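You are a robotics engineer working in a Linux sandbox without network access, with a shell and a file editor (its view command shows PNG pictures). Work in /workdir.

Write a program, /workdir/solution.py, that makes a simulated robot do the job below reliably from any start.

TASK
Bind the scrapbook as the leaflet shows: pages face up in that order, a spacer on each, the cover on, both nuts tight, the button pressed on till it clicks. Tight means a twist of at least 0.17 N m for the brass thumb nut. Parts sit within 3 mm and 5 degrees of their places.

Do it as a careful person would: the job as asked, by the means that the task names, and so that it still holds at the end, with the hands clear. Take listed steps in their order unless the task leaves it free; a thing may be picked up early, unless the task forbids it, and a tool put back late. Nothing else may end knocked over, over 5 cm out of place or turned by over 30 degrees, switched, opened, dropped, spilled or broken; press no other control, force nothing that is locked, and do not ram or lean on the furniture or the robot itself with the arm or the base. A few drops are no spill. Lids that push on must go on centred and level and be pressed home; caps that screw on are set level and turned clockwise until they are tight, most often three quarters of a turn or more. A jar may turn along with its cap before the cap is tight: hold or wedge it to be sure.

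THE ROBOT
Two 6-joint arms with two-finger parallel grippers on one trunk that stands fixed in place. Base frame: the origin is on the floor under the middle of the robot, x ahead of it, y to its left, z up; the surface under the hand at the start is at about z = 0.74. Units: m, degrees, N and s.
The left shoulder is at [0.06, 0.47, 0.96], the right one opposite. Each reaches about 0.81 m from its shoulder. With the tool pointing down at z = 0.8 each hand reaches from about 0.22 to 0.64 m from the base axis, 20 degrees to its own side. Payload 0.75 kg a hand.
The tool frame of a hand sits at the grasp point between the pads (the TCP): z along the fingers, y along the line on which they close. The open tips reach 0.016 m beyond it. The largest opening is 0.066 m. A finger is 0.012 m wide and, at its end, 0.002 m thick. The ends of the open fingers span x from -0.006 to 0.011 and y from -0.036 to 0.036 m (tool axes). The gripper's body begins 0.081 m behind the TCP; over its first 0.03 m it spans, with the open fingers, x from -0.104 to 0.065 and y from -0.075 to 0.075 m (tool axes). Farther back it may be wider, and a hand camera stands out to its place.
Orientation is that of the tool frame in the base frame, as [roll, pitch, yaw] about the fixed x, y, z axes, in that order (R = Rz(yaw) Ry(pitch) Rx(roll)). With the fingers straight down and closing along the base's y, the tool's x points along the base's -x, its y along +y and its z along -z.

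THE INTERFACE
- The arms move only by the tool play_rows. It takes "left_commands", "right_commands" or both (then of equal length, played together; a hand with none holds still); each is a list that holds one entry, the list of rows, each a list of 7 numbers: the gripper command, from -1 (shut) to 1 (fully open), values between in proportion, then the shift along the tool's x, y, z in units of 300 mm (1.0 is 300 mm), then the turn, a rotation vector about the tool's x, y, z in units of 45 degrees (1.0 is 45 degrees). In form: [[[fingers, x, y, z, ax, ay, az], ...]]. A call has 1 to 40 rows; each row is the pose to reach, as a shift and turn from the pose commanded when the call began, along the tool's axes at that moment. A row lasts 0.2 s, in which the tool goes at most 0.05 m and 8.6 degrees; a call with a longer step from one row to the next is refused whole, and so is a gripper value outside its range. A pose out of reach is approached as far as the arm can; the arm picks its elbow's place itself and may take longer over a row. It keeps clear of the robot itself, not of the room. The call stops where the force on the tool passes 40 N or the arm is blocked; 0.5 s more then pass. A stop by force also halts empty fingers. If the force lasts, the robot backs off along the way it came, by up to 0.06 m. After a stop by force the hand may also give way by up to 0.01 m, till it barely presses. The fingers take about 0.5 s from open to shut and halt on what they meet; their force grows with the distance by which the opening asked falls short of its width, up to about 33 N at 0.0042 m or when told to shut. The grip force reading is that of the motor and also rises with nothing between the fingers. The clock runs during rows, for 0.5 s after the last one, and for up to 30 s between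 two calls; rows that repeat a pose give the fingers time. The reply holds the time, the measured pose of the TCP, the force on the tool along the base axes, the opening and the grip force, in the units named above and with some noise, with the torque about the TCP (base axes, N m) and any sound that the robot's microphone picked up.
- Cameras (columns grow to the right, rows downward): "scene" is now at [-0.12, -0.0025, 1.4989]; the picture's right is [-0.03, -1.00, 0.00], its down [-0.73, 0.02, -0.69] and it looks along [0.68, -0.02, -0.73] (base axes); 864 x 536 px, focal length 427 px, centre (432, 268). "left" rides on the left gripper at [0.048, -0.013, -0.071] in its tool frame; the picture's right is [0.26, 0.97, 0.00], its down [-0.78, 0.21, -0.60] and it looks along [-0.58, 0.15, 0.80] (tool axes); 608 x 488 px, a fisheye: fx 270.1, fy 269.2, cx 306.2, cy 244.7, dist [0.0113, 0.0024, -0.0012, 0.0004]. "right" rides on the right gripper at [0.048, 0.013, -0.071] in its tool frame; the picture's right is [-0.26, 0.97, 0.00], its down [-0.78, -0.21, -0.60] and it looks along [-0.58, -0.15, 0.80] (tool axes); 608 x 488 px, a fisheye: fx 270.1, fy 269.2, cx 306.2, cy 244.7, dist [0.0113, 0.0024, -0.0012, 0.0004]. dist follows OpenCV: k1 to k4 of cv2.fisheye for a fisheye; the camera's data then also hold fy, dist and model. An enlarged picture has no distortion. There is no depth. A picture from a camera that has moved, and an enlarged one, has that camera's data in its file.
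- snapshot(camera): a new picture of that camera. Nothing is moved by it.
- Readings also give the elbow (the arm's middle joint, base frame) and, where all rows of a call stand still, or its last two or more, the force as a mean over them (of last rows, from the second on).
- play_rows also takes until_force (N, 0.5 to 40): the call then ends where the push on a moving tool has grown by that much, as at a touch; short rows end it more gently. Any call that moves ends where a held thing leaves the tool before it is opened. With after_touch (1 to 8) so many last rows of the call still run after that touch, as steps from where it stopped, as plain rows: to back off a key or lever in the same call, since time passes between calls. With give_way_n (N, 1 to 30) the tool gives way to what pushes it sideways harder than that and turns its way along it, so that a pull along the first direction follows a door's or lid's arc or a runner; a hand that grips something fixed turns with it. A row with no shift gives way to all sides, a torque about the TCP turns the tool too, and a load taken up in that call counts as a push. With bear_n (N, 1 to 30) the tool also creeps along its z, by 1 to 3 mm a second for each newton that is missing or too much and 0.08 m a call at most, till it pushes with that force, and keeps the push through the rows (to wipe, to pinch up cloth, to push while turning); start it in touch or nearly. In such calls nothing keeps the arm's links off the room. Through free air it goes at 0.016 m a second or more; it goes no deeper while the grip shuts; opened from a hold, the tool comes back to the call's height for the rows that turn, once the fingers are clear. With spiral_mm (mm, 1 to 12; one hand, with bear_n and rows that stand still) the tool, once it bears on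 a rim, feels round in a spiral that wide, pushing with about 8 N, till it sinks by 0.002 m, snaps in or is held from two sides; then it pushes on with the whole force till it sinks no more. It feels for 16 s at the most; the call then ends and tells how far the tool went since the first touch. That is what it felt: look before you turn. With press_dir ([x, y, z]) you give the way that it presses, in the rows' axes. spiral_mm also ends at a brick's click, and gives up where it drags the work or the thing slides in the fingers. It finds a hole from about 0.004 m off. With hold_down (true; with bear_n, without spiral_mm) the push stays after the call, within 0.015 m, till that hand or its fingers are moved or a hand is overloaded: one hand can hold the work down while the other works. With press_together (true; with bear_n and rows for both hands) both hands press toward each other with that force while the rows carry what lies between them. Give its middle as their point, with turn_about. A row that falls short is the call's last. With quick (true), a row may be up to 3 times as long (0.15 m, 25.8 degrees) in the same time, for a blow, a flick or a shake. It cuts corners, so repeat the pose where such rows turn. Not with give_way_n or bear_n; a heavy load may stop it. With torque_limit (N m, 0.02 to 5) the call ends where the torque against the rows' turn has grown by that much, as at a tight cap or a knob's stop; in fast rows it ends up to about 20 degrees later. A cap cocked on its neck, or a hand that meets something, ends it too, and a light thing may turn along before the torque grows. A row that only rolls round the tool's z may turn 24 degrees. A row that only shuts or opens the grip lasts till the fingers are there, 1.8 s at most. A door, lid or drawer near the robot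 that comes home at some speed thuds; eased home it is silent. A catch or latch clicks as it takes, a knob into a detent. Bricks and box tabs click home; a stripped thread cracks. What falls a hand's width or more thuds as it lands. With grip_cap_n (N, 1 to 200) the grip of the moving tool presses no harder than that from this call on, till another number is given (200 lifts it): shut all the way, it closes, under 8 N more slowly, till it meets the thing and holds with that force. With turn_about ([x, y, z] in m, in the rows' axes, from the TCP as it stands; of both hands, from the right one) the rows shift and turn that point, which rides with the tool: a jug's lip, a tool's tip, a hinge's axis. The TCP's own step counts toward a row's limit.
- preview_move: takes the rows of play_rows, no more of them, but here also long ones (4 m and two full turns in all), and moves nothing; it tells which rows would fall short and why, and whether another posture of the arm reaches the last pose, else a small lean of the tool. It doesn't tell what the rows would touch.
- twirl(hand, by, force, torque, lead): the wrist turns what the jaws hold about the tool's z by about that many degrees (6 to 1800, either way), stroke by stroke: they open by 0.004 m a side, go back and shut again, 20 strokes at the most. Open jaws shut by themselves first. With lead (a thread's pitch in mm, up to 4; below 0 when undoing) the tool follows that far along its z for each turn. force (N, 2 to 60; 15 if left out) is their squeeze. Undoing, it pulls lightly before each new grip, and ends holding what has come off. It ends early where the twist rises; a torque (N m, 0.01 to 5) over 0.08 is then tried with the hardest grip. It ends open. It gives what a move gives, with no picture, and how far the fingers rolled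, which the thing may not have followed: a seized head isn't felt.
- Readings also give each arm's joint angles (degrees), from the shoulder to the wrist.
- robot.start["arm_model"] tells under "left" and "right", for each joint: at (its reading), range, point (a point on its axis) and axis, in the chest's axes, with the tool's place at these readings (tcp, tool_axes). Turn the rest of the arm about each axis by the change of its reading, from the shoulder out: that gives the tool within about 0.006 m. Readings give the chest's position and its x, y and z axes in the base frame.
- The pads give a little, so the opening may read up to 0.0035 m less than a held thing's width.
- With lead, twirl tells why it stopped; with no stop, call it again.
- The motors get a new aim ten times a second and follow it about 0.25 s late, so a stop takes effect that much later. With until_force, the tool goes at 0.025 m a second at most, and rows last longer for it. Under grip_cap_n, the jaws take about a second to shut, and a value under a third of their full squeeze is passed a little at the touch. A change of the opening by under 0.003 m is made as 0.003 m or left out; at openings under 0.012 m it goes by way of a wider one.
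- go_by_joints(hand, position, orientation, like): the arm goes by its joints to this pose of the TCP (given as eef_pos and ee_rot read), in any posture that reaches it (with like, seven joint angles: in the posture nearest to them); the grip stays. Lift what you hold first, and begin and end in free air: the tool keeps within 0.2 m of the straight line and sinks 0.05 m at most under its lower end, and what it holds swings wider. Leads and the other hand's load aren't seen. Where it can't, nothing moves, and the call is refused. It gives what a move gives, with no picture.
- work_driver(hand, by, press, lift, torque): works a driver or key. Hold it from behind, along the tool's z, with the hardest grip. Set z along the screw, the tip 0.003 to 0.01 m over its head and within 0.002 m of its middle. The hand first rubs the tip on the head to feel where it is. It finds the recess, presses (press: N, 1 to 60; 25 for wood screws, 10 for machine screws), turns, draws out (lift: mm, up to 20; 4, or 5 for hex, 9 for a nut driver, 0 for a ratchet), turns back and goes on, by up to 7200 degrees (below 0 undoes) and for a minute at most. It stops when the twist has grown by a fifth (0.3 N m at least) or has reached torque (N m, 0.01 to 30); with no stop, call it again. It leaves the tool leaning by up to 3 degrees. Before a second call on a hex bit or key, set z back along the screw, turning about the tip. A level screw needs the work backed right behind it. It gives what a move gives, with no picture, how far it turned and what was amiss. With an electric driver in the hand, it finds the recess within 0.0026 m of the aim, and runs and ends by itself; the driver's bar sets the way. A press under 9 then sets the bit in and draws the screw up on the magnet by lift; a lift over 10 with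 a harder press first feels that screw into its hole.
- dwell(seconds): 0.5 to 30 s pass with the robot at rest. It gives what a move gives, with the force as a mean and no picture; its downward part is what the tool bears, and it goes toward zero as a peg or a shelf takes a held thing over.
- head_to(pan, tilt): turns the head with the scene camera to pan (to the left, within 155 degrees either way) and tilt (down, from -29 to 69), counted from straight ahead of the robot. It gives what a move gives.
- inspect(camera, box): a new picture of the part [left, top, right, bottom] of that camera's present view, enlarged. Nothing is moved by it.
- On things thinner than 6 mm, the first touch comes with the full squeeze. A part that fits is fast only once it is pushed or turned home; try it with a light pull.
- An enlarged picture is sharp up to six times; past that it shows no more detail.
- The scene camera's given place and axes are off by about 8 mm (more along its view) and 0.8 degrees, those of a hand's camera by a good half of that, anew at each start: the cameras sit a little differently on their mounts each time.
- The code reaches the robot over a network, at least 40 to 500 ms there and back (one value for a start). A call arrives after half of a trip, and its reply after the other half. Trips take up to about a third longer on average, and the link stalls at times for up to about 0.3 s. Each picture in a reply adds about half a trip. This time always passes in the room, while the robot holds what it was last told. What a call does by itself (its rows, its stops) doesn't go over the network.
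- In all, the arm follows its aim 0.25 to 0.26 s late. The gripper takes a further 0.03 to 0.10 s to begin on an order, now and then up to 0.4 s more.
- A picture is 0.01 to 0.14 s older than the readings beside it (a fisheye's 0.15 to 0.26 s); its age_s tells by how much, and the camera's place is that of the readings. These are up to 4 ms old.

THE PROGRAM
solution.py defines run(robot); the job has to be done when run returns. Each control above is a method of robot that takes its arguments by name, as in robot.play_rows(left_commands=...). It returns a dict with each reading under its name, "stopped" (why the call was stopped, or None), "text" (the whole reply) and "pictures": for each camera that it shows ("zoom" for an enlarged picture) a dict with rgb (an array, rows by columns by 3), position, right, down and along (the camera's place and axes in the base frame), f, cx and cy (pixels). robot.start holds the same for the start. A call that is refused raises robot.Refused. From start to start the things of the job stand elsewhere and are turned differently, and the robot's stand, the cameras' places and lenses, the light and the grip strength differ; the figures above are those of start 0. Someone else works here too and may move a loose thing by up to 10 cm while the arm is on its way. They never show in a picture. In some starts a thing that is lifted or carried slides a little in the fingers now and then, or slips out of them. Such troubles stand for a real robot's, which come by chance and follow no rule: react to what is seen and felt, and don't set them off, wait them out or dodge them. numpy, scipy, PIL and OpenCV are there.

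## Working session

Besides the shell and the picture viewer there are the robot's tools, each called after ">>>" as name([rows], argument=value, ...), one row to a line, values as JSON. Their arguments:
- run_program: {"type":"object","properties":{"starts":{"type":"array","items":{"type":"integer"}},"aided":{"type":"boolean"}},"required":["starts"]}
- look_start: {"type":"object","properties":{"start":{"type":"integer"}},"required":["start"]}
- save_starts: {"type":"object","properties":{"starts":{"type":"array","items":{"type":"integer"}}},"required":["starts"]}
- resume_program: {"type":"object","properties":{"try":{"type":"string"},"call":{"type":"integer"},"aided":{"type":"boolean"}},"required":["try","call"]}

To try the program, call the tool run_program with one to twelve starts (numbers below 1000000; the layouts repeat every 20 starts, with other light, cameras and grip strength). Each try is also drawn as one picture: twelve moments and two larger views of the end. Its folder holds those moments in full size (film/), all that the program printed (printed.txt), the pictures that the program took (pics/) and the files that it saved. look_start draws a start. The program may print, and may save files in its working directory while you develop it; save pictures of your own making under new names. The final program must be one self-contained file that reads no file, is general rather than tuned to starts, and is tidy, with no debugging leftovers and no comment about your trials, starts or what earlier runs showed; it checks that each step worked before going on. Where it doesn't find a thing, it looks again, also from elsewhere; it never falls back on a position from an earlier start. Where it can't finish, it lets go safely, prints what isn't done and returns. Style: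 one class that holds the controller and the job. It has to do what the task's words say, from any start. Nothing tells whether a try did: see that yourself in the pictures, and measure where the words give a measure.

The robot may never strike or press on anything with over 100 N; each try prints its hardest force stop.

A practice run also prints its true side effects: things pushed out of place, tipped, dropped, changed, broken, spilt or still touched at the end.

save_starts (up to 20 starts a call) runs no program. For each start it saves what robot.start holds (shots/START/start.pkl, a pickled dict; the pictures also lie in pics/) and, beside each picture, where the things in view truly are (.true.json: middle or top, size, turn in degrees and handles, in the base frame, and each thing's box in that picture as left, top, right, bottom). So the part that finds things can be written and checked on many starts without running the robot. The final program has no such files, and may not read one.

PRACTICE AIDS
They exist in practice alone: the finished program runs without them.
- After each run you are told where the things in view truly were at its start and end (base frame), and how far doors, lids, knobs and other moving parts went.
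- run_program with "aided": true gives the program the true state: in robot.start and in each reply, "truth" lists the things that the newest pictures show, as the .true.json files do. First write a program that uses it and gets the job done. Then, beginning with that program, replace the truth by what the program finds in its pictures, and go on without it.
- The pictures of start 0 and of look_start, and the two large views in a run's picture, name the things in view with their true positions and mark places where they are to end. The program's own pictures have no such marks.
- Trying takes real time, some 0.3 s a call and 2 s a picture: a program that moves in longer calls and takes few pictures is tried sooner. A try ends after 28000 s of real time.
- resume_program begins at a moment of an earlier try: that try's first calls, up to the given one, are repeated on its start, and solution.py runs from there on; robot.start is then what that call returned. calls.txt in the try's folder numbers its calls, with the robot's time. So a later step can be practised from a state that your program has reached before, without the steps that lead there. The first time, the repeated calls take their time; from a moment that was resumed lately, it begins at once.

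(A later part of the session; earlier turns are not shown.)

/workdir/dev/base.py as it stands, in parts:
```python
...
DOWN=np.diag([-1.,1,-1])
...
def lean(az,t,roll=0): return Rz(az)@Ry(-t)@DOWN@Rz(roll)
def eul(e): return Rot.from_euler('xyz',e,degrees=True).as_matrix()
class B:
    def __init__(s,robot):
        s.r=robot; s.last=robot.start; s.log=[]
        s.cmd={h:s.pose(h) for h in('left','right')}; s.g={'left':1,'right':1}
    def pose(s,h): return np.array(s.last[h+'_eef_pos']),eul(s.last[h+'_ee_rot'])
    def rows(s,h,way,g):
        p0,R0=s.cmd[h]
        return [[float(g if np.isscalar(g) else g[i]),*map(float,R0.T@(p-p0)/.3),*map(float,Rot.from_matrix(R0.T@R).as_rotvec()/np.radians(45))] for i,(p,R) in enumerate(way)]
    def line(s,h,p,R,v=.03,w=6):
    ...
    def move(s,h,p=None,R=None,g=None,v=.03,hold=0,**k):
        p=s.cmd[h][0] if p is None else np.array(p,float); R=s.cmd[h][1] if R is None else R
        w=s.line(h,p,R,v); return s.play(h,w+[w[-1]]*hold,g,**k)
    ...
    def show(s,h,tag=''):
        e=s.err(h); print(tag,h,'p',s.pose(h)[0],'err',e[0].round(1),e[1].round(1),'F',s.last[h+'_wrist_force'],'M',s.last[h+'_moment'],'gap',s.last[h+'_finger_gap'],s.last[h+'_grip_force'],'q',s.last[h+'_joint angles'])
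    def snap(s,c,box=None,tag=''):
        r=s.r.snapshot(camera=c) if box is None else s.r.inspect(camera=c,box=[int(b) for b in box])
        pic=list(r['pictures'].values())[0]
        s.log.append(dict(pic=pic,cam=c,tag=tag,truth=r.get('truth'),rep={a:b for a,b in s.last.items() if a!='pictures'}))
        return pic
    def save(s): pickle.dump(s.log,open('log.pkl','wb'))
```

```bash
cd /workdir; cat > dev/mont.py <<'E'
import sys,cv2,numpy as np
def mont(ims,cols,w=None,out='/tmp/m.png'):
    ims=[cv2.imread(i) if isinstance(i,str) else i for i in ims]
    w=w or ims[0].shape[1]
    ims=[cv2.resize(i,(w,int(round(i.shape[0]*w/i.shape[1]))),interpolation=cv2.INTER_AREA) for i in ims]
    h=max(i.shape[0] for i in ims)
    ims=[np.pad(i,((0,h-i.shape[0]),(0,0),(0,0))) for i in ims]
    while len(ims)%cols: ims.append(np.zeros_like(ims[0]))
    cv2.imwrite(out,np.vstack([np.hstack(ims[i:i+cols]) for i in range(0,len(ims),cols)]))
if __name__=='__main__':
    mont(sys.argv[3:],int(sys.argv[1]),int(sys.argv[2]))
E
cd runs/004_start0/pics; python3 /workdir/dev/mont.py 2 608 005_left.png 012_left.png 024_zoom.png 030_left.png 010_zoom.png 019_zoom.png
```

```text
(no output)
```

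View /tmp/m.png

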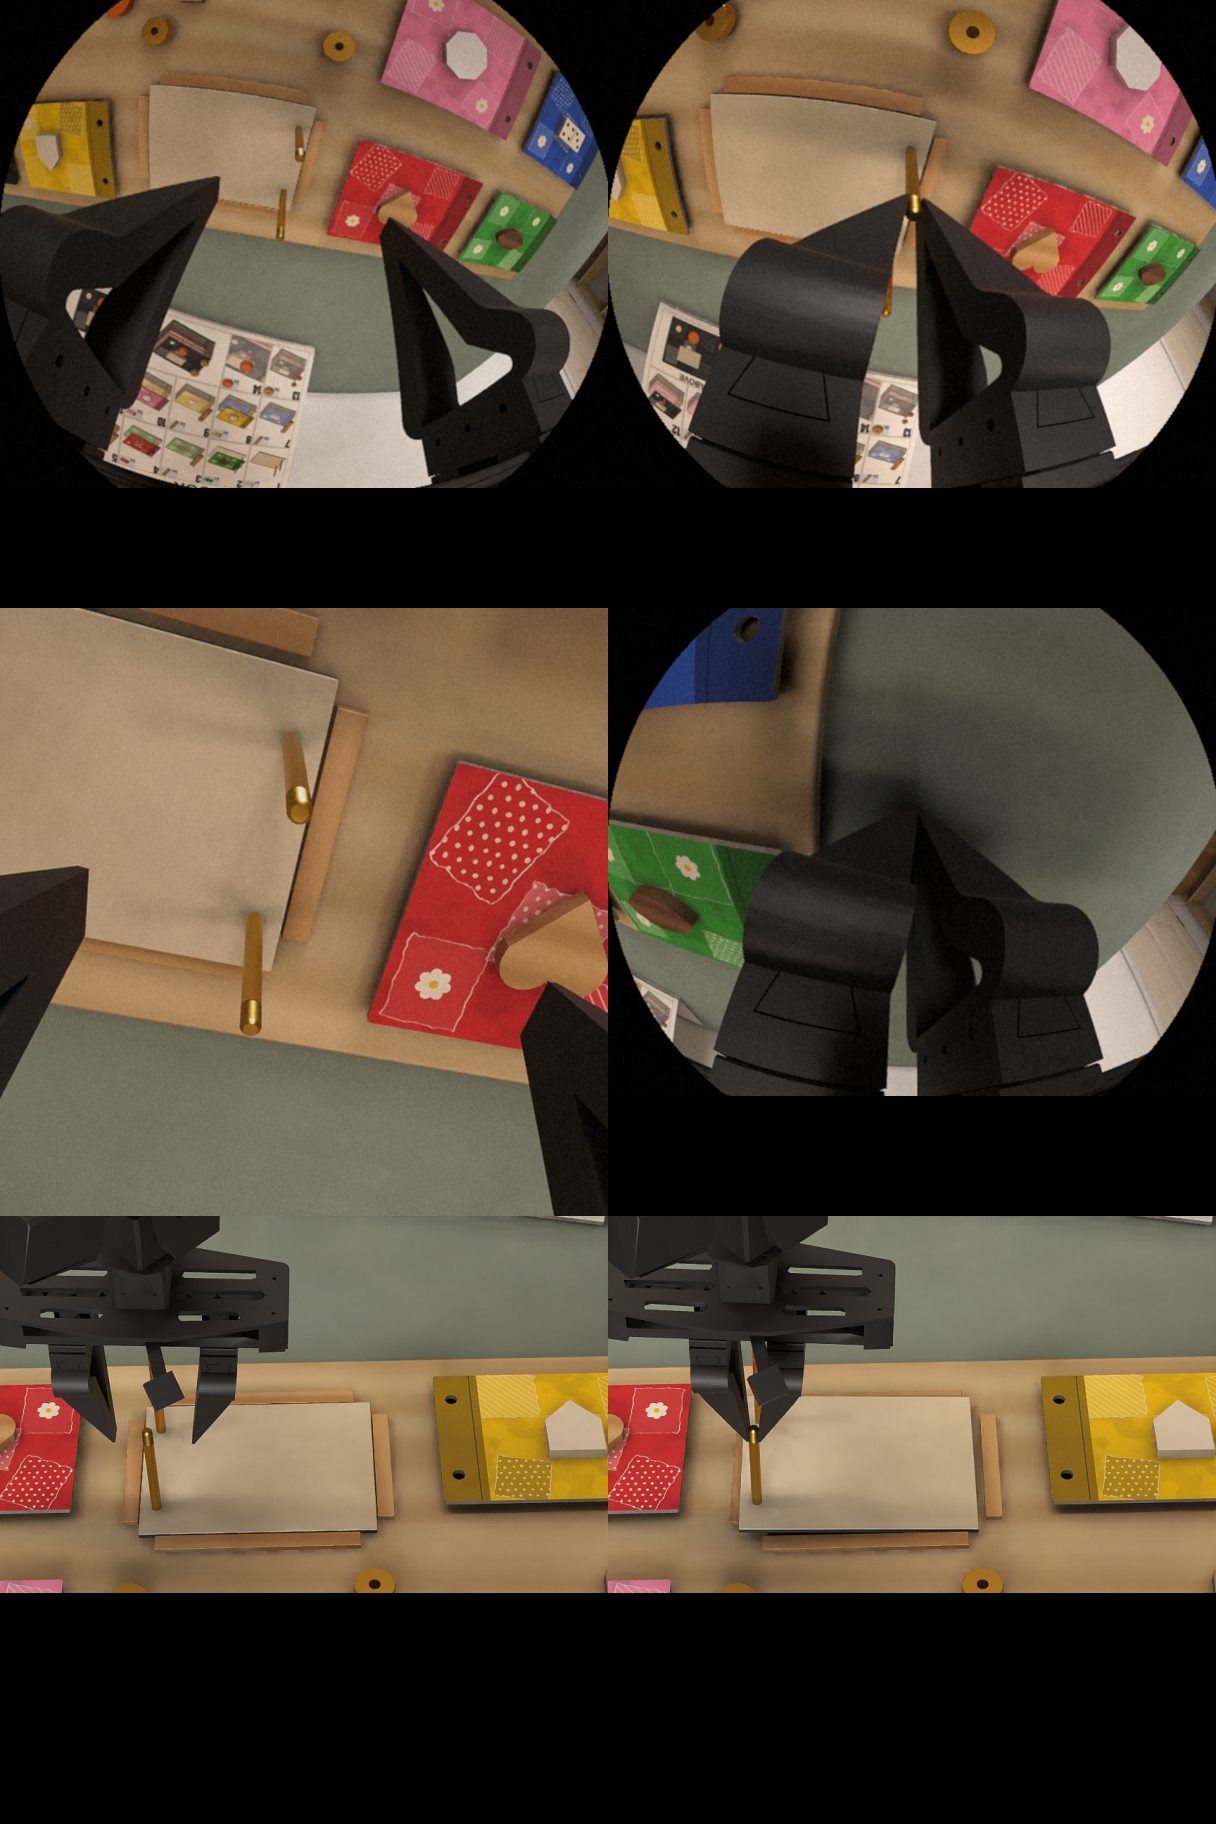

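```bash
cd /workdir; cat > dev/e2.py <<'E'
def run(robot):
    b=B(robot); b.log.append(dict(start={k:v for k,v in robot.start.items() if k!='pictures'}))
    def park(h): b.move(h,[.30,.47 if h=='left' else -.47,1.05],DOWN,v=.045)
    park('left');park('right')
    robot.head_to(pan=0,tilt=50)
    b.snap('scene',tag='full')
    for x in range(190,620,110):
        b.snap('scene',[x,235,x+144,324],'z6'); b.snap('scene',[x,300,x+144,389],'z6')
    def zoom(h,P,half,tag):
        pic=b.snap(h,tag=tag)
        d=np.array([pic['right'],pic['down'],pic['along']])@(np.array(P)-pic['position'])
        th=np.arctan2(np.hypot(*d[:2]),d[2]); uv=d[:2]/np.hypot(*d[:2])*th*pic['f']+[pic['cx'],pic['cy']]
        b.snap(h,[uv[0]-half,uv[1]-half,uv[0]+half,uv[1]+half],tag+'_z')
    for h,L in (('left',[(.51,.38),(.36,.38),(.36,.21),(.51,.21),(.47,.04),(.38,.06)]),('right',[(.51,-.32),(.51,-.15),(.36,-.175),(.38,-.06)])):
        for x,y in L:
            b.move(h,[x+.01,y,.88],lean(0,-10 if x<.4 else 0)); b.show(h)
            zoom(h,[x,y,.76],125,'geo')
        sg=1 if h=='left' else -1
        for p,R in [([.40,sg*.25,.88],lean(0,25)),([.45,sg*.1,.90],lean(0,30)),([.45,sg*.1,.90],lean(-sg*40,20)),([.42,sg*.15,.92],lean(0,0,60)),([.42,sg*.15,.92],lean(0,0,-60)),
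                    ([.36,sg*.3,.95],lean(0,0,0)),([.50,sg*.3,.85],lean(0,35)),([.35,sg*.05,.83],lean(0,10)),([.44,0,.88],lean(0,30))]:
            b.move(h,p,R); b.show(h); b.snap(h,tag='cal')
        p0=np.array([.44,0,.88])
        for ax in (1,0,2):
            for d in (3,6,9,12,9,6,3,0,-3,0):
                p=p0.copy();p[ax]+=d/1000*(1 if ax else -1)
                b.move(h,p); b.show(h,f'ax{ax} {d}'); b.snap(h,tag=f'ax{ax} {d}')
        b.move(h,[.40,sg*.2,.92],DOWN)
        for g in (1,.3,-.4,-1):
            b.move(h,g=g,hold=4); b.snap(h,[186,110,426,290],f'g{g}')
        b.move(h,g=1)
        park(h)
    b.save()
E
cat dev/base.py dev/e2.py > solution.py
```

```text
(no output)
```

>>> run_program(starts=[0,20])

```text
start 0: the program crashed; ended at 22 s after 27 calls; force stops 0; side effects: none; picture: runs/005_start0/film.png
truly, at the start (base frame, m): green leaf page middle [0.51, 0.38, 0.763], turned -90.0 degrees; spacer strip middle [0.325, -0.013, 0.755], turned -91.0 degrees; red heart page middle [0.51, 0.21, 0.763], turned -90.0 degrees; spacer strip middle [0.36, -0.175, 0.755], turned -93.0 degrees; blue domino page middle [0.36, 0.38, 0.763], turned -90.0 degrees; spacer strip middle [0.272, -0.201, 0.75], turned 2.0 degrees; yellow house page middle [0.51, -0.15, 0.763], turned -90.0 degrees; spacer strip middle [0.36, -0.285, 0.755], turned -87.0 degrees; pink tile page middle [0.36, 0.21, 0.763], turned -90.0 degrees; spacer strip middle [0.34, -0.387, 0.755], turned 101.0 degrees; black front cover middle [0.51, -0.32, 0.763], turned -90.0 degrees; brass thumb nut middle [0.4, -0.036, 0.757], turned 88.0 degrees; brass thumb nut middle [0.393, 0.102, 0.757], turned 35.0 degrees; orange cover button middle [0.372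, -0.079, 0.756], turned -96.0 degrees; glue book project board middle [0.435, 0.03, 0.749], turned -90.0 degrees; back cover with posts middle [0.495, 0.03, 0.788], turned -90.0 degrees
truly, at the end (base frame, m): green leaf page middle [0.51, 0.38, 0.763], turned -90.0 degrees; spacer strip middle [0.325, -0.013, 0.755], turned -91.0 degrees; red heart page middle [0.51, 0.21, 0.763], turned -90.0 degrees; spacer strip middle [0.36, -0.175, 0.755], turned -93.0 degrees; blue domino page middle [0.36, 0.38, 0.763], turned -90.0 degrees; spacer strip middle [0.272, -0.201, 0.75], turned 2.0 degrees; yellow house page middle [0.51, -0.15, 0.763], turned -90.0 degrees; spacer strip middle [0.36, -0.285, 0.755], turned -87.0 degrees; pink tile page middle [0.36, 0.21, 0.763], turned -90.0 degrees; spacer strip middle [0.34, -0.387, 0.755], turned 101.0 degrees; black front cover middle [0.51, -0.32, 0.763], turned -90.0 degrees; brass thumb nut middle [0.4, -0.036, 0.757], turned 88.0 degrees; brass thumb nut middle [0.393, 0.102, 0.757], turned 35.0 degrees; orange cover button middle [0.372, -0.079, 0.756], turned -96.0 degrees; back cover with posts middle [0.495, 0.03, 0.788], turned -90.0 degrees; glue book project board middle [0.435, 0.03, 0.749], turned -90.0 degrees
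 left p [0.5163 0.3783 0.8799] err [-3.7 -1.7 -0.1] [-0.5  0.5  0. ] F [-7.5, 1.2, 0.3] M [-0.01, 0.07, -0.03] gap 0.066 0.0 q [11.1, 27.5, 0.0, 85.8, 0.7, 67.1, 10.8]
 left p [0.3718 0.3777 0.8753] err [ 1.8 -2.3 -4.7] [-0.7  0.6  0. ] F [7.5, -1.6, -1.7] M [0.07, 0.14, -0.06] gap 0.066 0.2 q [14.4, 10.7, 0.0, 114.3, 3.6, 65.2, 12.5]
 left p [0.3675 0.2101 0.8809] err [-2.5  0.1  0.9] [-0.6 -0.3 -0.2] F [-5.6, 3.4, 0.3] M [-0.03, -0.14, -0.04] gap 0.066 0.0 q [37.1, 21.0, 0.0, 97.0, 6.7, 69.6, 34.0]
 left p [0.5176 0.209  0.8802] err [-2.4 -1.   0.2] [-0.6  0.7  0.1] F [-6.3, 4.4, -0.1] M [-0.03, 0.1, 0.03] gap 0.066 0.1 q [29.4, 39.6, 0.0, 64.6, 0.9, 76.1, 29.2]
 left p [0.4821 0.0535 0.8804] err [ 2.1 13.5  0.4] [-0.4  0.2 -0.3] F [-3.8, 4.1, -0.7] M [-0.05, 0.06, 0.01] gap 0.066 0.0 q [44.4, 63.8, 0.0, 18.4, 0.5, 97.8, 44.1]
Traceback (most recent call last):
  File "solution.py", line 63, in run
    zoom(h,[x,y,.76],125,'geo')
    ~~~~^^^^^^^^^^^^^^^^^^^^^^^
  File "solution.py", line 59, in zoom
    b.snap(h,[uv[0]-half,uv[1]-half,uv[0]+half,uv[1]+half],tag+'_z')
    ~~~~~~^^^^^^^^^^^^^^^^^^^^^^^^^^^^^^^^^^^^^^^^^^^^^^^^^^^^^^^^^^
  File "solution.py", line 42, in snap
    r=s.r.snapshot(camera=c) if box is None else s.r.inspect(camera=c,box=[int(b) for b in box])
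                                                 ~~~~~~~~~~~^^^^^^^^^^^^^^^^^^^^^^^^^^^^^^^^^^^^
Refused: -3 is not a number from 0 to 488

start 20: the program crashed; ended at 27 s after 27 calls; force stops 0; side effects: none; picture: runs/005_start20/film.png
truly, at the start (base frame, m): green leaf page middle [0.51, 0.38, 0.763], turned -90.0 degrees; spacer strip middle [0.325, -0.013, 0.755], turned -91.0 degrees; red heart page middle [0.51, 0.21, 0.763], turned -90.0 degrees; spacer strip middle [0.36, -0.175, 0.755], turned -93.0 degrees; blue domino page middle [0.36, 0.38, 0.763], turned -90.0 degrees; spacer strip middle [0.272, -0.202, 0.75], turned 2.0 degrees; yellow house page middle [0.51, -0.15, 0.763], turned -90.0 degrees; spacer strip middle [0.36, -0.285, 0.755], turned -87.0 degrees; pink tile page middle [0.36, 0.21, 0.763], turned -90.0 degrees; spacer strip middle [0.34, -0.387, 0.755], turned 101.0 degrees; black front cover middle [0.51, -0.32, 0.763], turned -90.0 degrees; brass thumb nut middle [0.4, -0.036, 0.757], turned 88.0 degrees; brass thumb nut middle [0.393, 0.102, 0.757], turned 35.0 degrees; orange cover button middle [0.372, -0.079, 0.756], turned -96.0 degrees; glue book project board middle [0.435, 0.03, 0.749], turned -90.0 degrees; back cover with posts middle [0.495, 0.03, 0.788], turned -90.0 degrees
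truly, at the end (base frame, m): green leaf page middle [0.51, 0.38, 0.763], turned -90.0 degrees; spacer strip middle [0.325, -0.013, 0.755], turned -91.0 degrees; red heart page middle [0.51, 0.21, 0.763], turned -90.0 degrees; spacer strip middle [0.36, -0.175, 0.755], turned -93.0 degrees; blue domino page middle [0.36, 0.38, 0.763], turned -90.0 degrees; spacer strip middle [0.272, -0.202, 0.75], turned 2.0 degrees; yellow house page middle [0.51, -0.15, 0.763], turned -90.0 degrees; spacer strip middle [0.36, -0.285, 0.755], turned -87.0 degrees; pink tile page middle [0.36, 0.21, 0.763], turned -90.0 degrees; spacer strip middle [0.34, -0.387, 0.755], turned 101.0 degrees; black front cover middle [0.51, -0.32, 0.763], turned -90.0 degrees; brass thumb nut middle [0.4, -0.036, 0.757], turned 88.0 degrees; brass thumb nut middle [0.393, 0.102, 0.757], turned 35.0 degrees; orange cover button middle [0.372, -0.079, 0.756], turned -96.0 degrees; back cover with posts middle [0.495, 0.03, 0.788], turned -90.0 degrees; glue book project board middle [0.435, 0.03, 0.749], turned -90.0 degrees
 left p [0.5185 0.3833 0.8791] err [-1.5  3.3 -0.9] [-0.7  0.7  0. ] F [-6.9, 2.2, 1.3] M [0.07, 0.15, -0.05] gap 0.066 0.1 q [10.3, 27.9, 0.0, 85.4, 0.9, 67.3, 9.9]
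 left p [0.3728 0.3765 0.8764] err [ 2.8 -3.5 -3.6] [-0.4  0.6 -0. ] F [6.8, -0.9, -2.2] M [0.1, 0.17, -0.06] gap 0.066 0.2 q [14.8, 10.8, 0.0, 113.8, 3.4, 65.6, 13.0]
 left p [0.3702 0.2102 0.8823] err [0.2 0.2 2.3] [-0.3 -0.1 -0.3] F [-5.2, 4.6, -0.9] M [-0.03, -0.15, -0.04] gap 0.066 0.0 q [36.9, 21.4, 0.0, 96.1, 6.6, 70.4, 33.9]
 left p [0.5182 0.2057 0.8813] err [-1.8 -4.3  1.3] [-0.8  0.5  0. ] F [-9.7, 5.0, -0.2] M [-0.1, -0.09, 0.0] gap 0.066 0.1 q [29.6, 39.8, 0.0, 64.1, 1.0, 76.3, 29.3]
 left p [0.483  0.0541 0.8821] err [ 3.  14.1  2.1] [-0.2  0.3 -0.4] F [-2.9, 1.4, 1.5] M [-0.17, -0.08, -0.06] gap 0.066 0.0 q [44.4, 66.2, 0.0, 13.2, 0.4, 100.7, 44.0]
Traceback (most recent call last):
  File "solution.py", line 63, in run
    zoom(h,[x,y,.76],125,'geo')
    ~~~~^^^^^^^^^^^^^^^^^^^^^^^
  File "solution.py", line 59, in zoom
    b.snap(h,[uv[0]-half,uv[1]-half,uv[0]+half,uv[1]+half],tag+'_z')
    ~~~~~~^^^^^^^^^^^^^^^^^^^^^^^^^^^^^^^^^^^^^^^^^^^^^^^^^^^^^^^^^^
  File "solution.py", line 42, in snap
    r=s.r.snapshot(camera=c) if box is None else s.r.inspect(camera=c,box=[int(b) for b in box])
                                                 ~~~~~~~~~~~^^^^^^^^^^^^^^^^^^^^^^^^^^^^^^^^^^^^
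Refused: -5 is not a number from 0 to 488
```

```bash
cd /workdir; python3 - <<'E'
s=open('dev/e2.py').read()
s=s.replace("        b.snap(h,[uv[0]-half","        uv=np.clip(uv,half,[608-half,488-half])\n        b.snap(h,[uv[0]-half")
s=s.replace("(.47,.04)","(.46,.08)").replace("[.45,sg*.1,.90]","[.45,sg*.1,.90]")
open('dev/e2.py','w').write(s)
s=open('dev/base.py').read()
s=s.replace("class B:","_F=open('out.txt','w')\n_p=print\ndef print(*a): _p(*a,file=_F,flush=True)\nclass B:")
open('dev/base.py','w').write(s)
E
cat dev/base.py dev/e2.py > solution.py
```

```text
(no output)
```

>>> run_program(starts=[0,20])

```text
start 0: the program ran to its end; ended at 191 s after 220 calls; force stops 0; side effects: none; picture: runs/006_start0/film.png
truly, at the start (base frame, m): green leaf page middle [0.51, 0.38, 0.763], turned -90.0 degrees; spacer strip middle [0.325, -0.013, 0.755], turned -91.0 degrees; red heart page middle [0.51, 0.21, 0.763], turned -90.0 degrees; spacer strip middle [0.36, -0.175, 0.755], turned -93.0 degrees; blue domino page middle [0.36, 0.38, 0.763], turned -90.0 degrees; spacer strip middle [0.272, -0.201, 0.75], turned 2.0 degrees; yellow house page middle [0.51, -0.15, 0.763], turned -90.0 degrees; spacer strip middle [0.36, -0.285, 0.755], turned -87.0 degrees; pink tile page middle [0.36, 0.21, 0.763], turned -90.0 degrees; spacer strip middle [0.34, -0.387, 0.755], turned 101.0 degrees; black front cover middle [0.51, -0.32, 0.763], turned -90.0 degrees; brass thumb nut middle [0.4, -0.036, 0.757], turned 88.0 degrees; brass thumb nut middle [0.393, 0.102, 0.757], turned 35.0 degrees; orange cover button middle [0.372, -0.079, 0.756], turned -96.0 degrees; glue book project board middle [0.435, 0.03, 0.749], turned -90.0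 degrees; back cover with posts middle [0.495, 0.03, 0.788], turned -90.0 degrees
truly, at the end (base frame, m): green leaf page middle [0.51, 0.38, 0.763], turned -90.0 degrees; spacer strip middle [0.325, -0.013, 0.755], turned -91.0 degrees; red heart page middle [0.51, 0.21, 0.763], turned -90.0 degrees; spacer strip middle [0.36, -0.175, 0.755], turned -93.0 degrees; blue domino page middle [0.36, 0.38, 0.763], turned -90.0 degrees; spacer strip middle [0.272, -0.201, 0.75], turned 2.0 degrees; yellow house page middle [0.51, -0.15, 0.763], turned -90.0 degrees; spacer strip middle [0.36, -0.285, 0.755], turned -87.0 degrees; pink tile page middle [0.36, 0.21, 0.763], turned -90.0 degrees; spacer strip middle [0.34, -0.387, 0.755], turned 101.0 degrees; black front cover middle [0.51, -0.32, 0.763], turned -90.0 degrees; brass thumb nut middle [0.4, -0.036, 0.757], turned 88.0 degrees; brass thumb nut middle [0.393, 0.102, 0.757], turned 35.0 degrees; orange cover button middle [0.372, -0.079, 0.756], turned -96.0 degrees

start 20: the program ran to its end; ended at 227 s after 220 calls; force stops 0; side effects: none; picture: runs/006_start20/film.png
truly, at the start (base frame, m): green leaf page middle [0.51, 0.38, 0.763], turned -90.0 degrees; spacer strip middle [0.325, -0.013, 0.755], turned -91.0 degrees; red heart page middle [0.51, 0.21, 0.763], turned -90.0 degrees; spacer strip middle [0.36, -0.175, 0.755], turned -93.0 degrees; blue domino page middle [0.36, 0.38, 0.763], turned -90.0 degrees; spacer strip middle [0.272, -0.202, 0.75], turned 2.0 degrees; yellow house page middle [0.51, -0.15, 0.763], turned -90.0 degrees; spacer strip middle [0.36, -0.285, 0.755], turned -87.0 degrees; pink tile page middle [0.36, 0.21, 0.763], turned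 -90.0 degrees; spacer strip middle [0.34, -0.387, 0.755], turned 101.0 degrees; black front cover middle [0.51, -0.32, 0.763], turned -90.0 degrees; brass thumb nut middle [0.4, -0.036, 0.757], turned 88.0 degrees; brass thumb nut middle [0.393, 0.102, 0.757], turned 35.0 degrees; orange cover button middle [0.372, -0.079, 0.756], turned -96.0 degrees; glue book project board middle [0.435, 0.03, 0.749], turned -90.0 degrees; back cover with posts middle [0.495, 0.03, 0.788], turned -90.0 degrees
truly, at the end (base frame, m): green leaf page middle [0.51, 0.38, 0.763], turned -90.0 degrees; spacer strip middle [0.325, -0.013, 0.755], turned -91.0 degrees; red heart page middle [0.51, 0.21, 0.763], turned -90.0 degrees; spacer strip middle [0.36, -0.175, 0.755], turned -93.0 degrees; blue domino page middle [0.36, 0.38, 0.763], turned -90.0 degrees; spacer strip middle [0.272, -0.202, 0.75], turned 2.0 degrees; yellow house page middle [0.51, -0.15, 0.763], turned -90.0 degrees; spacer strip middle [0.36, -0.285, 0.755], turned -87.0 degrees; pink tile page middle [0.36, 0.21, 0.763], turned -90.0 degrees; spacer strip middle [0.34, -0.387, 0.755], turned 101.0 degrees; black front cover middle [0.51, -0.32, 0.763], turned -90.0 degrees; brass thumb nut middle [0.4, -0.036, 0.757], turned 88.0 degrees; brass thumb nut middle [0.393, 0.102, 0.757], turned 35.0 degrees; orange cover button middle [0.372, -0.079, 0.756], turned -96.0 degrees
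```

```bash
cd /workdir; cut -c1-100 runs/006_start0/out.txt | grep ' left'
```

```text
 left p [0.5166 0.3787 0.8797] err [-3.4 -1.3 -0.3] [-0.5  0.4  0. ] F [-7.6, 1.2, 0.3] M [-0.01, 0.
 left p [0.3719 0.3778 0.8752] err [ 1.9 -2.2 -4.8] [-0.7  0.8  0. ] F [7.6, -1.6, -1.8] M [0.07, 0.
 left p [0.3676 0.2102 0.8805] err [-2.4  0.2  0.5] [-0.6 -0.2 -0.2] F [-5.5, 3.4, 0.3] M [-0.03, -0
 left p [0.517  0.2089 0.8801] err [-3.  -1.1  0.1] [-0.6  0.5  0.1] F [-8.4, 5.5, -0.8] M [-0.12, -
 left p [0.4678 0.0773 0.8808] err [-2.2 -2.7  0.8] [-0.5  0.2 -0.5] F [-9.6, 9.4, -2.1] M [-0.16, -
 left p [0.3917 0.0601 0.8684] err [  1.7   0.1 -11.6] [ 0.8  0.6 -0.1] F [10.1, -10.7, -1.9] M [0.1
 left p [0.3998 0.247  0.8747] err [-0.2 -3.  -5.3] [-0.1  0.7 -0. ] F [5.0, -4.7, -2.4] M [0.05, 0.
 left p [0.4481 0.1012 0.9024] err [-1.9  1.2  2.4] [-0.4  0.2  0.1] F [-4.6, 5.8, -1.0] M [-0.13, -
 left p [0.4466 0.1008 0.8921] err [-3.4  0.8 -7.9] [ 0.6  0.4 -0.1] F [-2.3, 1.2, -3.4] M [-0.03, -
 left p [0.4174 0.1484 0.9178] err [-2.6 -1.6 -2.2] [-0.3  0.5  0.1] F [-4.0, 3.5, -1.2] M [-0.08, -
 left p [0.4192 0.1491 0.919 ] err [-0.8 -0.9 -1. ] [-0.2  0.4 -0.1] F [2.7, -2.4, 1.3] M [0.16, 0.0
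 left p [0.3585 0.2972 0.9469] err [-1.5 -2.8 -3.1] [-0.2  0.6  0.2] F [6.1, -3.3, -0.2] M [0.17, 0.
 left p [0.4978 0.2969 0.8537] err [-2.2 -3.1  3.7] [-0.7  0.4  0.1] F [-3.3, 0.7, 3.3] M [0.1, 0.08
 left p [0.3503 0.0498 0.8331] err [ 0.3 -0.2  3.1] [-0.2 -0.4 -0.1] F [-4.1, 7.5, 1.6] M [-0.1, -0.
 left p [0.4392 0.0019 0.8819] err [-0.8  1.9  1.9] [-0.1  0.4  0.1] F [-6.1, 9.2, 1.5] M [0.07, 0.1
ax1 3 left p [0.44   0.0011 0.8803] err [ 0.  -1.9  0.3] [-0.1  0.2  0.1] F [2.5, -5.1, 0.0] M [0.09
ax1 6 left p [0.4385 0.0047 0.8732] err [-1.5 -1.3 -6.8] [ 0.5  0.6 -0.1] F [4.4, -9.4, -0.2] M [0.0
ax1 9 left p [0.4378 0.0085 0.8666] err [ -2.2  -0.5 -13.4] [ 1.   0.9 -0.1] F [8.1, -12.6, -3.0] M 
ax1 12 left p [0.4372 0.0111 0.8664] err [ -2.8  -0.9 -13.6] [ 1.   0.9 -0.2] F [7.7, -12.5, -2.3] M
ax1 9 left p [0.4379 0.0108 0.868 ] err [ -2.1   1.8 -12. ] [ 0.9  0.8 -0. ] F [-1.3, 1.8, -3.2] M [
ax1 6 left p [0.4406 0.0072 0.8769] err [ 0.6  1.2 -3.1] [0.2 0.2 0.1] F [-3.9, 7.2, -1.7] M [-0.1, 
ax1 3 left p [0.4417 0.0049 0.8817] err [1.7 1.9 1.7] [-0.2 -0.1  0.2] F [-5.5, 10.4, -0.2] M [-0.11
ax1 0 left p [0.4415 0.0012 0.8826] err [1.5 1.2 2.6] [-0.3 -0.1  0.1] F [-5.5, 10.7, -0.4] M [-0.09
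ax1 -3 left p [ 0.4415 -0.0015  0.8821] err [1.5 1.5 2.1] [-0.2 -0.   0.2] F [-6.1, 9.9, -0.1] M [-0
ax1 0 left p [ 0.4407 -0.0012  0.8806] err [ 0.7 -1.2  0.6] [-0.1 -0.   0.1] F [2.6, -4.3, 0.8] M [0
ax0 3 left p [ 0.4386 -0.      0.8768] err [ 1.6 -0.  -3.2] [0.3 0.3 0.2] F [4.0, -6.6, 1.2] M [0.13
ax0 6 left p [0.4347 0.0005 0.8718] err [ 0.7  0.5 -8.2] [0.5 0.6 0.2] F [5.8, -9.2, -0.8] M [0.14, 
ax0 9 left p [0.4318 0.0021 0.867 ] err [  0.8   2.1 -13. ] [1.  0.8 0.2] F [7.7, -11.8, -1.9] M [0.
ax0 12 left p [0.4286 0.0011 0.866 ] err [  0.6   1.1 -14. ] [1.  0.8 0.2] F [7.6, -12.7, -2.3] M [0
ax0 9 left p [0.4285 0.0011 0.8663] err [ -2.5   1.1 -13.7] [1.  0.8 0.1] F [2.3, -4.4, -3.0] M [0.0
ax0 6 left p [0.4316 0.002  0.8684] err [ -2.4   2.  -11.6] [ 1.   0.7 -0. ] F [-0.3, 0.9, -3.1] M [
ax0 3 left p [0.4344 0.0005 0.8726] err [-2.6  0.5 -7.4] [ 0.6  0.4 -0.1] F [-2.8, 4.2, -1.7] M [-0.
ax0 0 left p [0.4378 0.0002 0.8766] err [-2.2  0.2 -3.4] [ 0.3  0.2 -0.2] F [-3.5, 5.2, -1.0] M [-0.
ax0 -3 left p [ 0.4408 -0.0006  0.8809] err [-2.2 -0.6  0.9] [ 0.   0.1 -0.1] F [-5.5, 9.3, 0.2] M [
ax0 0 left p [ 0.4407 -0.      0.8802] err [ 0.7 -0.   0.2] [-0.   0.1  0.1] F [1.4, -1.7, 1.0] M [0
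ax2 3 left p [0.4405 0.0003 0.8801] err [ 0.5  0.3 -2.9] [0.1 0.2 0.1] F [0.6, 0.2, -0.8] M [-0.12, 
ax2 6 left p [0.44   0.0012 0.8808] err [ 0.   1.2 -5.2] [0.4 0.3 0.1] F [-3.5, 6.1, -0.8] M [-0.13,
ax2 9 left p [0.44   0.001  0.8822] err [ 0.   1.  -6.8] [0.4 0.4 0.2] F [-2.2, 5.5, -2.2] M [-0.16,
ax2 12 left p [0.4403 0.0007 0.8846] err [ 0.3  0.7 -7.4] [0.5 0.4 0.2] F [-2.1, 4.6, -2.9] M [-0.13
ax2 9 left p [0.4403 0.0005 0.8848] err [ 0.3  0.5 -4.2] [0.4 0.4 0.1] F [-1.4, 2.8, -1.5] M [0.17, 
ax2 6 left p [ 0.4409 -0.0009  0.8851] err [ 0.9 -0.9 -0.9] [-0.   0.2  0.1] F [2.2, -4.6, 0.8] M [0
ax2 3 left p [ 0.441  -0.0012  0.885 ] err [ 1.  -1.2  2. ] [-0.1  0.2  0.2] F [1.3, -1.2, 0.9] M [0
ax2 0 left p [ 0.4403 -0.0009  0.8814] err [ 0.3 -0.9  1.4] [-0.3  0.2  0.2] F [2.0, -4.2, 1.9] M [0
ax2 -3 left p [ 0.4408 -0.0017  0.8815] err [ 0.8 -1.7  4.5] [-0.4 -0.   0.1] F [-0.8, 0.5, 2.4] M [
ax2 0 left p [ 0.4402 -0.001   0.88  ] err [ 0.2 -1.   0. ] [-0.3  0.1  0.2] F [0.4, 1.2, 0.8] M [-0
```

```bash
cd /workdir; cat > dev/kin.py <<'E'
import numpy as np
from scipy.spatial.transform import Rotation as Rot
np.set_printoptions(precision=4,suppress=True,linewidth=200)
def rv(v): return Rot.from_rotvec(v).as_matrix()
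def eul(e): return Rot.from_euler('xyz',e,degrees=True).as_matrix()
J6=[0,1,3,4,5,6]
class Kin:
    def __init__(s,m,chest=(0,0,.96)):
        s.q0=np.radians(np.array(m['at'])[J6]); s.pt=np.array(m['point'])[J6]+chest
        a=np.array(m['axis'])[J6]; s.ax=a/np.linalg.norm(a,axis=1)[:,None]
        s.tcp=np.array(m['tcp'])+chest; u,_,v=np.linalg.svd(np.array(m['tool_axes']).T); s.R=u@v
    def fk(s,q):
        R=np.eye(3);t=np.zeros(3);A=[];P=[]
        for a,p,d in zip(s.ax,s.pt,q-s.q0):
            A.append(R@a);P.append(R@p+t)
            r=rv(a*d); t=R@(p-r@p)+t; R=R@r
        p=R@s.tcp+t;A=np.array(A)
        return p,R@s.R,np.vstack([np.cross(A,p-np.array(P)).T,A.T])
    def ik(s,p,R,q):
        q=np.array(q)
        for i in range(30):
            pp,RR,J=s.fk(q); e=np.r_[p-pp,Rot.from_matrix(R@RR.T).as_rotvec()]
            if np.abs(e).max()<1e-7:break
            d=np.linalg.solve(J.T@J+1e-6*np.eye(6),J.T@e); q+=d*min(1,.3/np.abs(d).max())
        return q
E
cat > dev/a1.py <<'E'
import pickle,sys
from kin import *
L=pickle.load(open(sys.argv[1],'rb'))
K={h:Kin(m) for h,m in L[0]['start']['arm_model'].items()}
prev={}
for e in L[1:]:
    if 'cmd' not in e: continue
    h=e['h'];r=e['rep']
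    if h!=sys.argv[2]: continue
    q=np.radians(np.array(r[h+'_joint angles'])[J6]); p=np.array(r[h+'_eef_pos']);R=eul(r[h+'_ee_rot'])
    qm=K[h].ik(p,R,q); qc=K[h].ik(*e['cmd'],q)
    print(np.degrees(qc-prev.get(h,qc)).round(1),'err',np.degrees(qm-qc).round(2),'fk',((K[h].fk(q)[0]-p)*1000).round(1))
    prev[h]=qc
E
cd dev; python3 a1.py ../runs/006_start0/log.pkl left
```

```text
[0. 0. 0. 0. 0. 0.] err [-0.53  0.4   0.08  0.7  -0.48 -0.46] fk [ 0.1 -0.1  0.3]
[ 11.1  50.3 -29.2   0.  -21.1  11.1] err [-0.01 -0.34  0.65  0.62 -0.01 -0.25] fk [ 0.2  0.2 -0.2]
[  3.6 -18.3  29.5   2.8  -1.5   2.2] err [-0.21  1.29 -0.63  0.9  -0.01 -0.71] fk [ 0.4 -0.1  0.5]
[ 22.4  12.2 -18.7   3.6   5.   21.2] err [ 0.02 -0.67  0.96  0.38 -0.76 -0.44] fk [-0.   0.3 -0. ]
[ -7.6  18.  -31.7  -6.4   5.6  -5. ] err [-0.03 -0.36  0.64  0.79 -0.14 -0.12] fk [ 0.1  0.1 -0.3]
[ 14.1  10.  -18.6   0.    8.6  14.1] err [ 0.17 -0.16  0.15  0.5  -0.19 -0.37] fk [-0.2  0.3 -0.2]
[ 4.8 -4.9  9.8  7.5  1.8  3.9] err [-0.11  1.8  -1.04 -0.11  0.25 -0.2 ] fk [0.4 0.  0.4]
[ -7.6 -36.4  64.6 -35.9 -51.   14.3] err [ 0.12  1.03 -0.45  0.72 -0.23 -0.32] fk [-0.1 -0.4  0.4]
[ 11.2  20.2 -34.9  -2.1  15.3   6.6] err [-0.06 -0.7   0.62  0.45 -0.21 -0.11] fk [ 0.4  0.2 -0.3]
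[ -7.9  -1.3  -0.9  28.7  -2.4 -63.3] err [ 0.26  0.4   0.78 -0.25 -0.47  0.25] fk [-0.2 -0.3 -0.1]
[ -2.4   0.3  -6.9   1.8  26.6 -23.3] err [ 0.11  0.08  0.31  0.59 -0.2   0.05] fk [ 0.4  0.  -0. ]
[ -0.   -0.    0.    0.1  -0.1 120. ] err [-0.04  0.13 -0.02  0.45  0.01 -0.25] fk [-0.2 -0.  -0.2]
[-12.1 -26.6  32.7  -0.   -6.1 -72.1] err [ 0.25  0.49  0.03  0.51 -0.1   0.27] fk [-0.3  0.2 -0.2]
[ -2.   17.8   5.5 -49.6 -48.3  41.3] err [ 0.24 -0.66 -0.06  2.92  0.22 -2.23] fk [0.1 0.3 0. ]
[ 31.1  17.4 -34.4  39.4  37.1  -7.1] err [ 0.07 -0.45  0.21 -0.29 -0.13  0.09] fk [ 0.3  0.4 -0.4]
[  0.5   9.3 -22.8 -18.8   5.1   6. ] err [-0.15 -0.55  0.52  0.48  0.05 -0.27] fk [-0.7 -0.1 -0.6]
[-0.2 -0.6  1.2 -0.1 -0.6  0.1] err [ 0.04  0.4  -0.87  0.34  0.46 -0.24] fk [-0.5 -0.1 -0.6]
[-0.2 -0.6  1.2 -0.1 -0.5  0.1] err [ 0.12  0.97 -0.68  0.38  0.38 -0.3 ] fk [-0.2  0.  -0.7]
[-0.2 -0.6  1.1 -0.1 -0.5  0.1] err [ 0.15  1.57 -0.59  0.34  0.32 -0.23] fk [-0.4 -0.2 -0.5]
[-0.2 -0.6  1.1 -0.1 -0.5  0.1] err [ 0.2   1.52 -0.44  0.34  0.17 -0.15] fk [-0.4 -0.3  0.3]
[ 0.2  0.6 -1.1  0.1  0.5 -0.1] err [ 0.02  0.93  0.37  0.21 -0.15  0.03] fk [ 0.3  0.3 -0. ]
[ 0.2  0.6 -1.1  0.1  0.5 -0.1] err [-0.14  0.23  0.12  0.07 -0.11 -0.  ] fk [ 0.4  0.4 -0.5]
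[ 0.2  0.6 -1.2  0.1  0.5 -0.1] err [-0.24 -0.35  0.36 -0.04 -0.2   0.08] fk [-0.2  0.2 -0.4]
[ 0.2  0.6 -1.2  0.1  0.6 -0.1] err [-0.2  -0.36  0.21  0.03 -0.13  0.  ] fk [-0.2  0.1  0.1]
[ 0.2  0.6 -1.2  0.1  0.6 -0.2] err [-0.22 -0.3   0.15  0.1  -0.02 -0.04] fk [ 0.2  0.5 -0.6]
[-0.2 -0.6  1.2 -0.1 -0.6  0.2] err [ 0.    0.31 -0.7   0.1   0.34 -0.04] fk [ 0.  -0.5  0.4]
[ 0.3 -0.4  0.7 -0.1 -0.2  0.4] err [-0.16  0.74 -0.87  0.25  0.47 -0.22] fk [-0.1 -0.1  0.1]
[ 0.3 -0.4  0.7 -0.1 -0.2  0.4] err [-0.15  1.07 -0.6   0.34  0.24 -0.18] fk [-0.  -0.3  0.1]
[ 0.3 -0.4  0.7 -0.1 -0.1  0.4] err [-0.23  1.42 -0.36  0.27  0.13 -0.14] fk [-0.3  0.2 -0.5]
[ 0.3 -0.4  0.7 -0.1 -0.1  0.4] err [-0.15  1.71 -0.7   0.26  0.25 -0.17] fk [ 0.1  0.4 -0.1]
[-0.3  0.4 -0.7  0.1  0.1 -0.4] err [0.13 1.28 0.04 0.14 0.07 0.17] fk [0.1 0.6 0.1]
[-0.3  0.4 -0.7  0.1  0.1 -0.4] err [0.09 0.9  0.37 0.06 0.01 0.07] fk [ 0.1  0.5 -0.3]
[-0.3  0.4 -0.7  0.1  0.2 -0.4] err [ 0.19  0.53  0.34 -0.02 -0.06  0.2 ] fk [-0.3 -0.1 -0.4]
[-0.3  0.4 -0.7  0.1  0.2 -0.4] err [ 0.16  0.06  0.48 -0.02 -0.19  0.12] fk [-0.3 -0.1  0.4]
[-0.3  0.4 -0.7  0.1  0.2 -0.4] err [ 0.19 -0.22  0.2   0.09  0.09  0.03] fk [ 0.   0.6 -0.7]
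[ 0.3 -0.4  0.7 -0.1 -0.2  0.4] err [-0.08  0.14 -0.34  0.15  0.22 -0.14] fk [ 0.1 -0.   0. ]
[-0.  -0.2 -0.2  0.1  0.4 -0.2] err [-0.09  0.35 -0.15  0.12 -0.    0.04] fk [ 0.2 -0.   0.1]
[-0.  -0.2 -0.3  0.1  0.4 -0.2] err [-0.06  0.48  0.02  0.03  0.06  0.06] fk [ 0.1  0.2 -0.5]
[-0.  -0.2 -0.3  0.1  0.4 -0.2] err [-0.07  0.68 -0.07  0.09  0.05  0.16] fk [ 0.2  0.2 -0.4]
[-0.  -0.2 -0.3  0.1  0.4 -0.2] err [-0.07  0.85 -0.27  0.07  0.12  0.06] fk [0.  0.4 0.2]
[ 0.   0.2  0.3 -0.1 -0.4  0.2] err [-0.08  0.63 -0.5   0.22  0.41 -0.19] fk [0.3 0.3 0.6]
[ 0.   0.2  0.3 -0.1 -0.4  0.2] err [-0.08  0.46 -0.75  0.27  0.34 -0.23] fk [0.2 0.1 0.6]
[ 0.   0.2  0.3 -0.1 -0.4  0.2] err [-0.08  0.32 -1.07  0.4   0.69 -0.4 ] fk [0.2 0.  0.7]
[ 0.   0.2  0.2 -0.1 -0.4  0.2] err [-0.06  0.09 -0.51  0.39  0.27 -0.15] fk [ 0.6  0.3 -0.2]
[ 0.   0.2  0.2 -0.1 -0.4  0.2] err [-0.04 -0.04 -0.81  0.34  0.44 -0.2 ] fk [ 0.2  0.5 -0.7]
[-0.  -0.2 -0.2  0.1  0.4 -0.2] err [-0.02  0.15 -0.32  0.21  0.03  0.07] fk [ 0.3  0.6 -0.4]
[-20.7 -26.9  33.2  28.9   7.  -31.3] err [-0.06  0.85 -0.32 -0.08 -0.47  0.17] fk [-0.1 -0.3  0.1]
[-0.  0. -0.  0.  0. -0.] err [-0.08  0.76 -0.2   0.05 -0.34  0.1 ] fk [-0.3 -0.1 -0.2]
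[ 0.  0. -0. -0. -0.  0.] err [-0.08  0.7  -0.1   0.16 -0.08 -0.34] fk [-0.3 -0.1 -0.2]
[-0.  0.  0.  0. -0. -0.] err [-0.08  0.65  0.03  0.33 -0.29 -0.4 ] fk [ 0.1  0.4 -0.1]
[-0.  0. -0.  0.  0. -0.] err [-0.08  0.61  0.04  0.33 -0.25 -0.4 ] fk [0.2 0.3 0.3]
[ 0.  0. -0. -0. -0.  0.] err [-0.14  0.62 -0.05  0.44  0.13 -0.5 ] fk [ 0.   0.3 -0.1]
[-38.4 -41.3  22.8  -0.   18.5 -38.4] err [-0.43  0.71  0.29  0.7  -0.79 -0.67] fk [ 0.3  0.3 -0.1]
```

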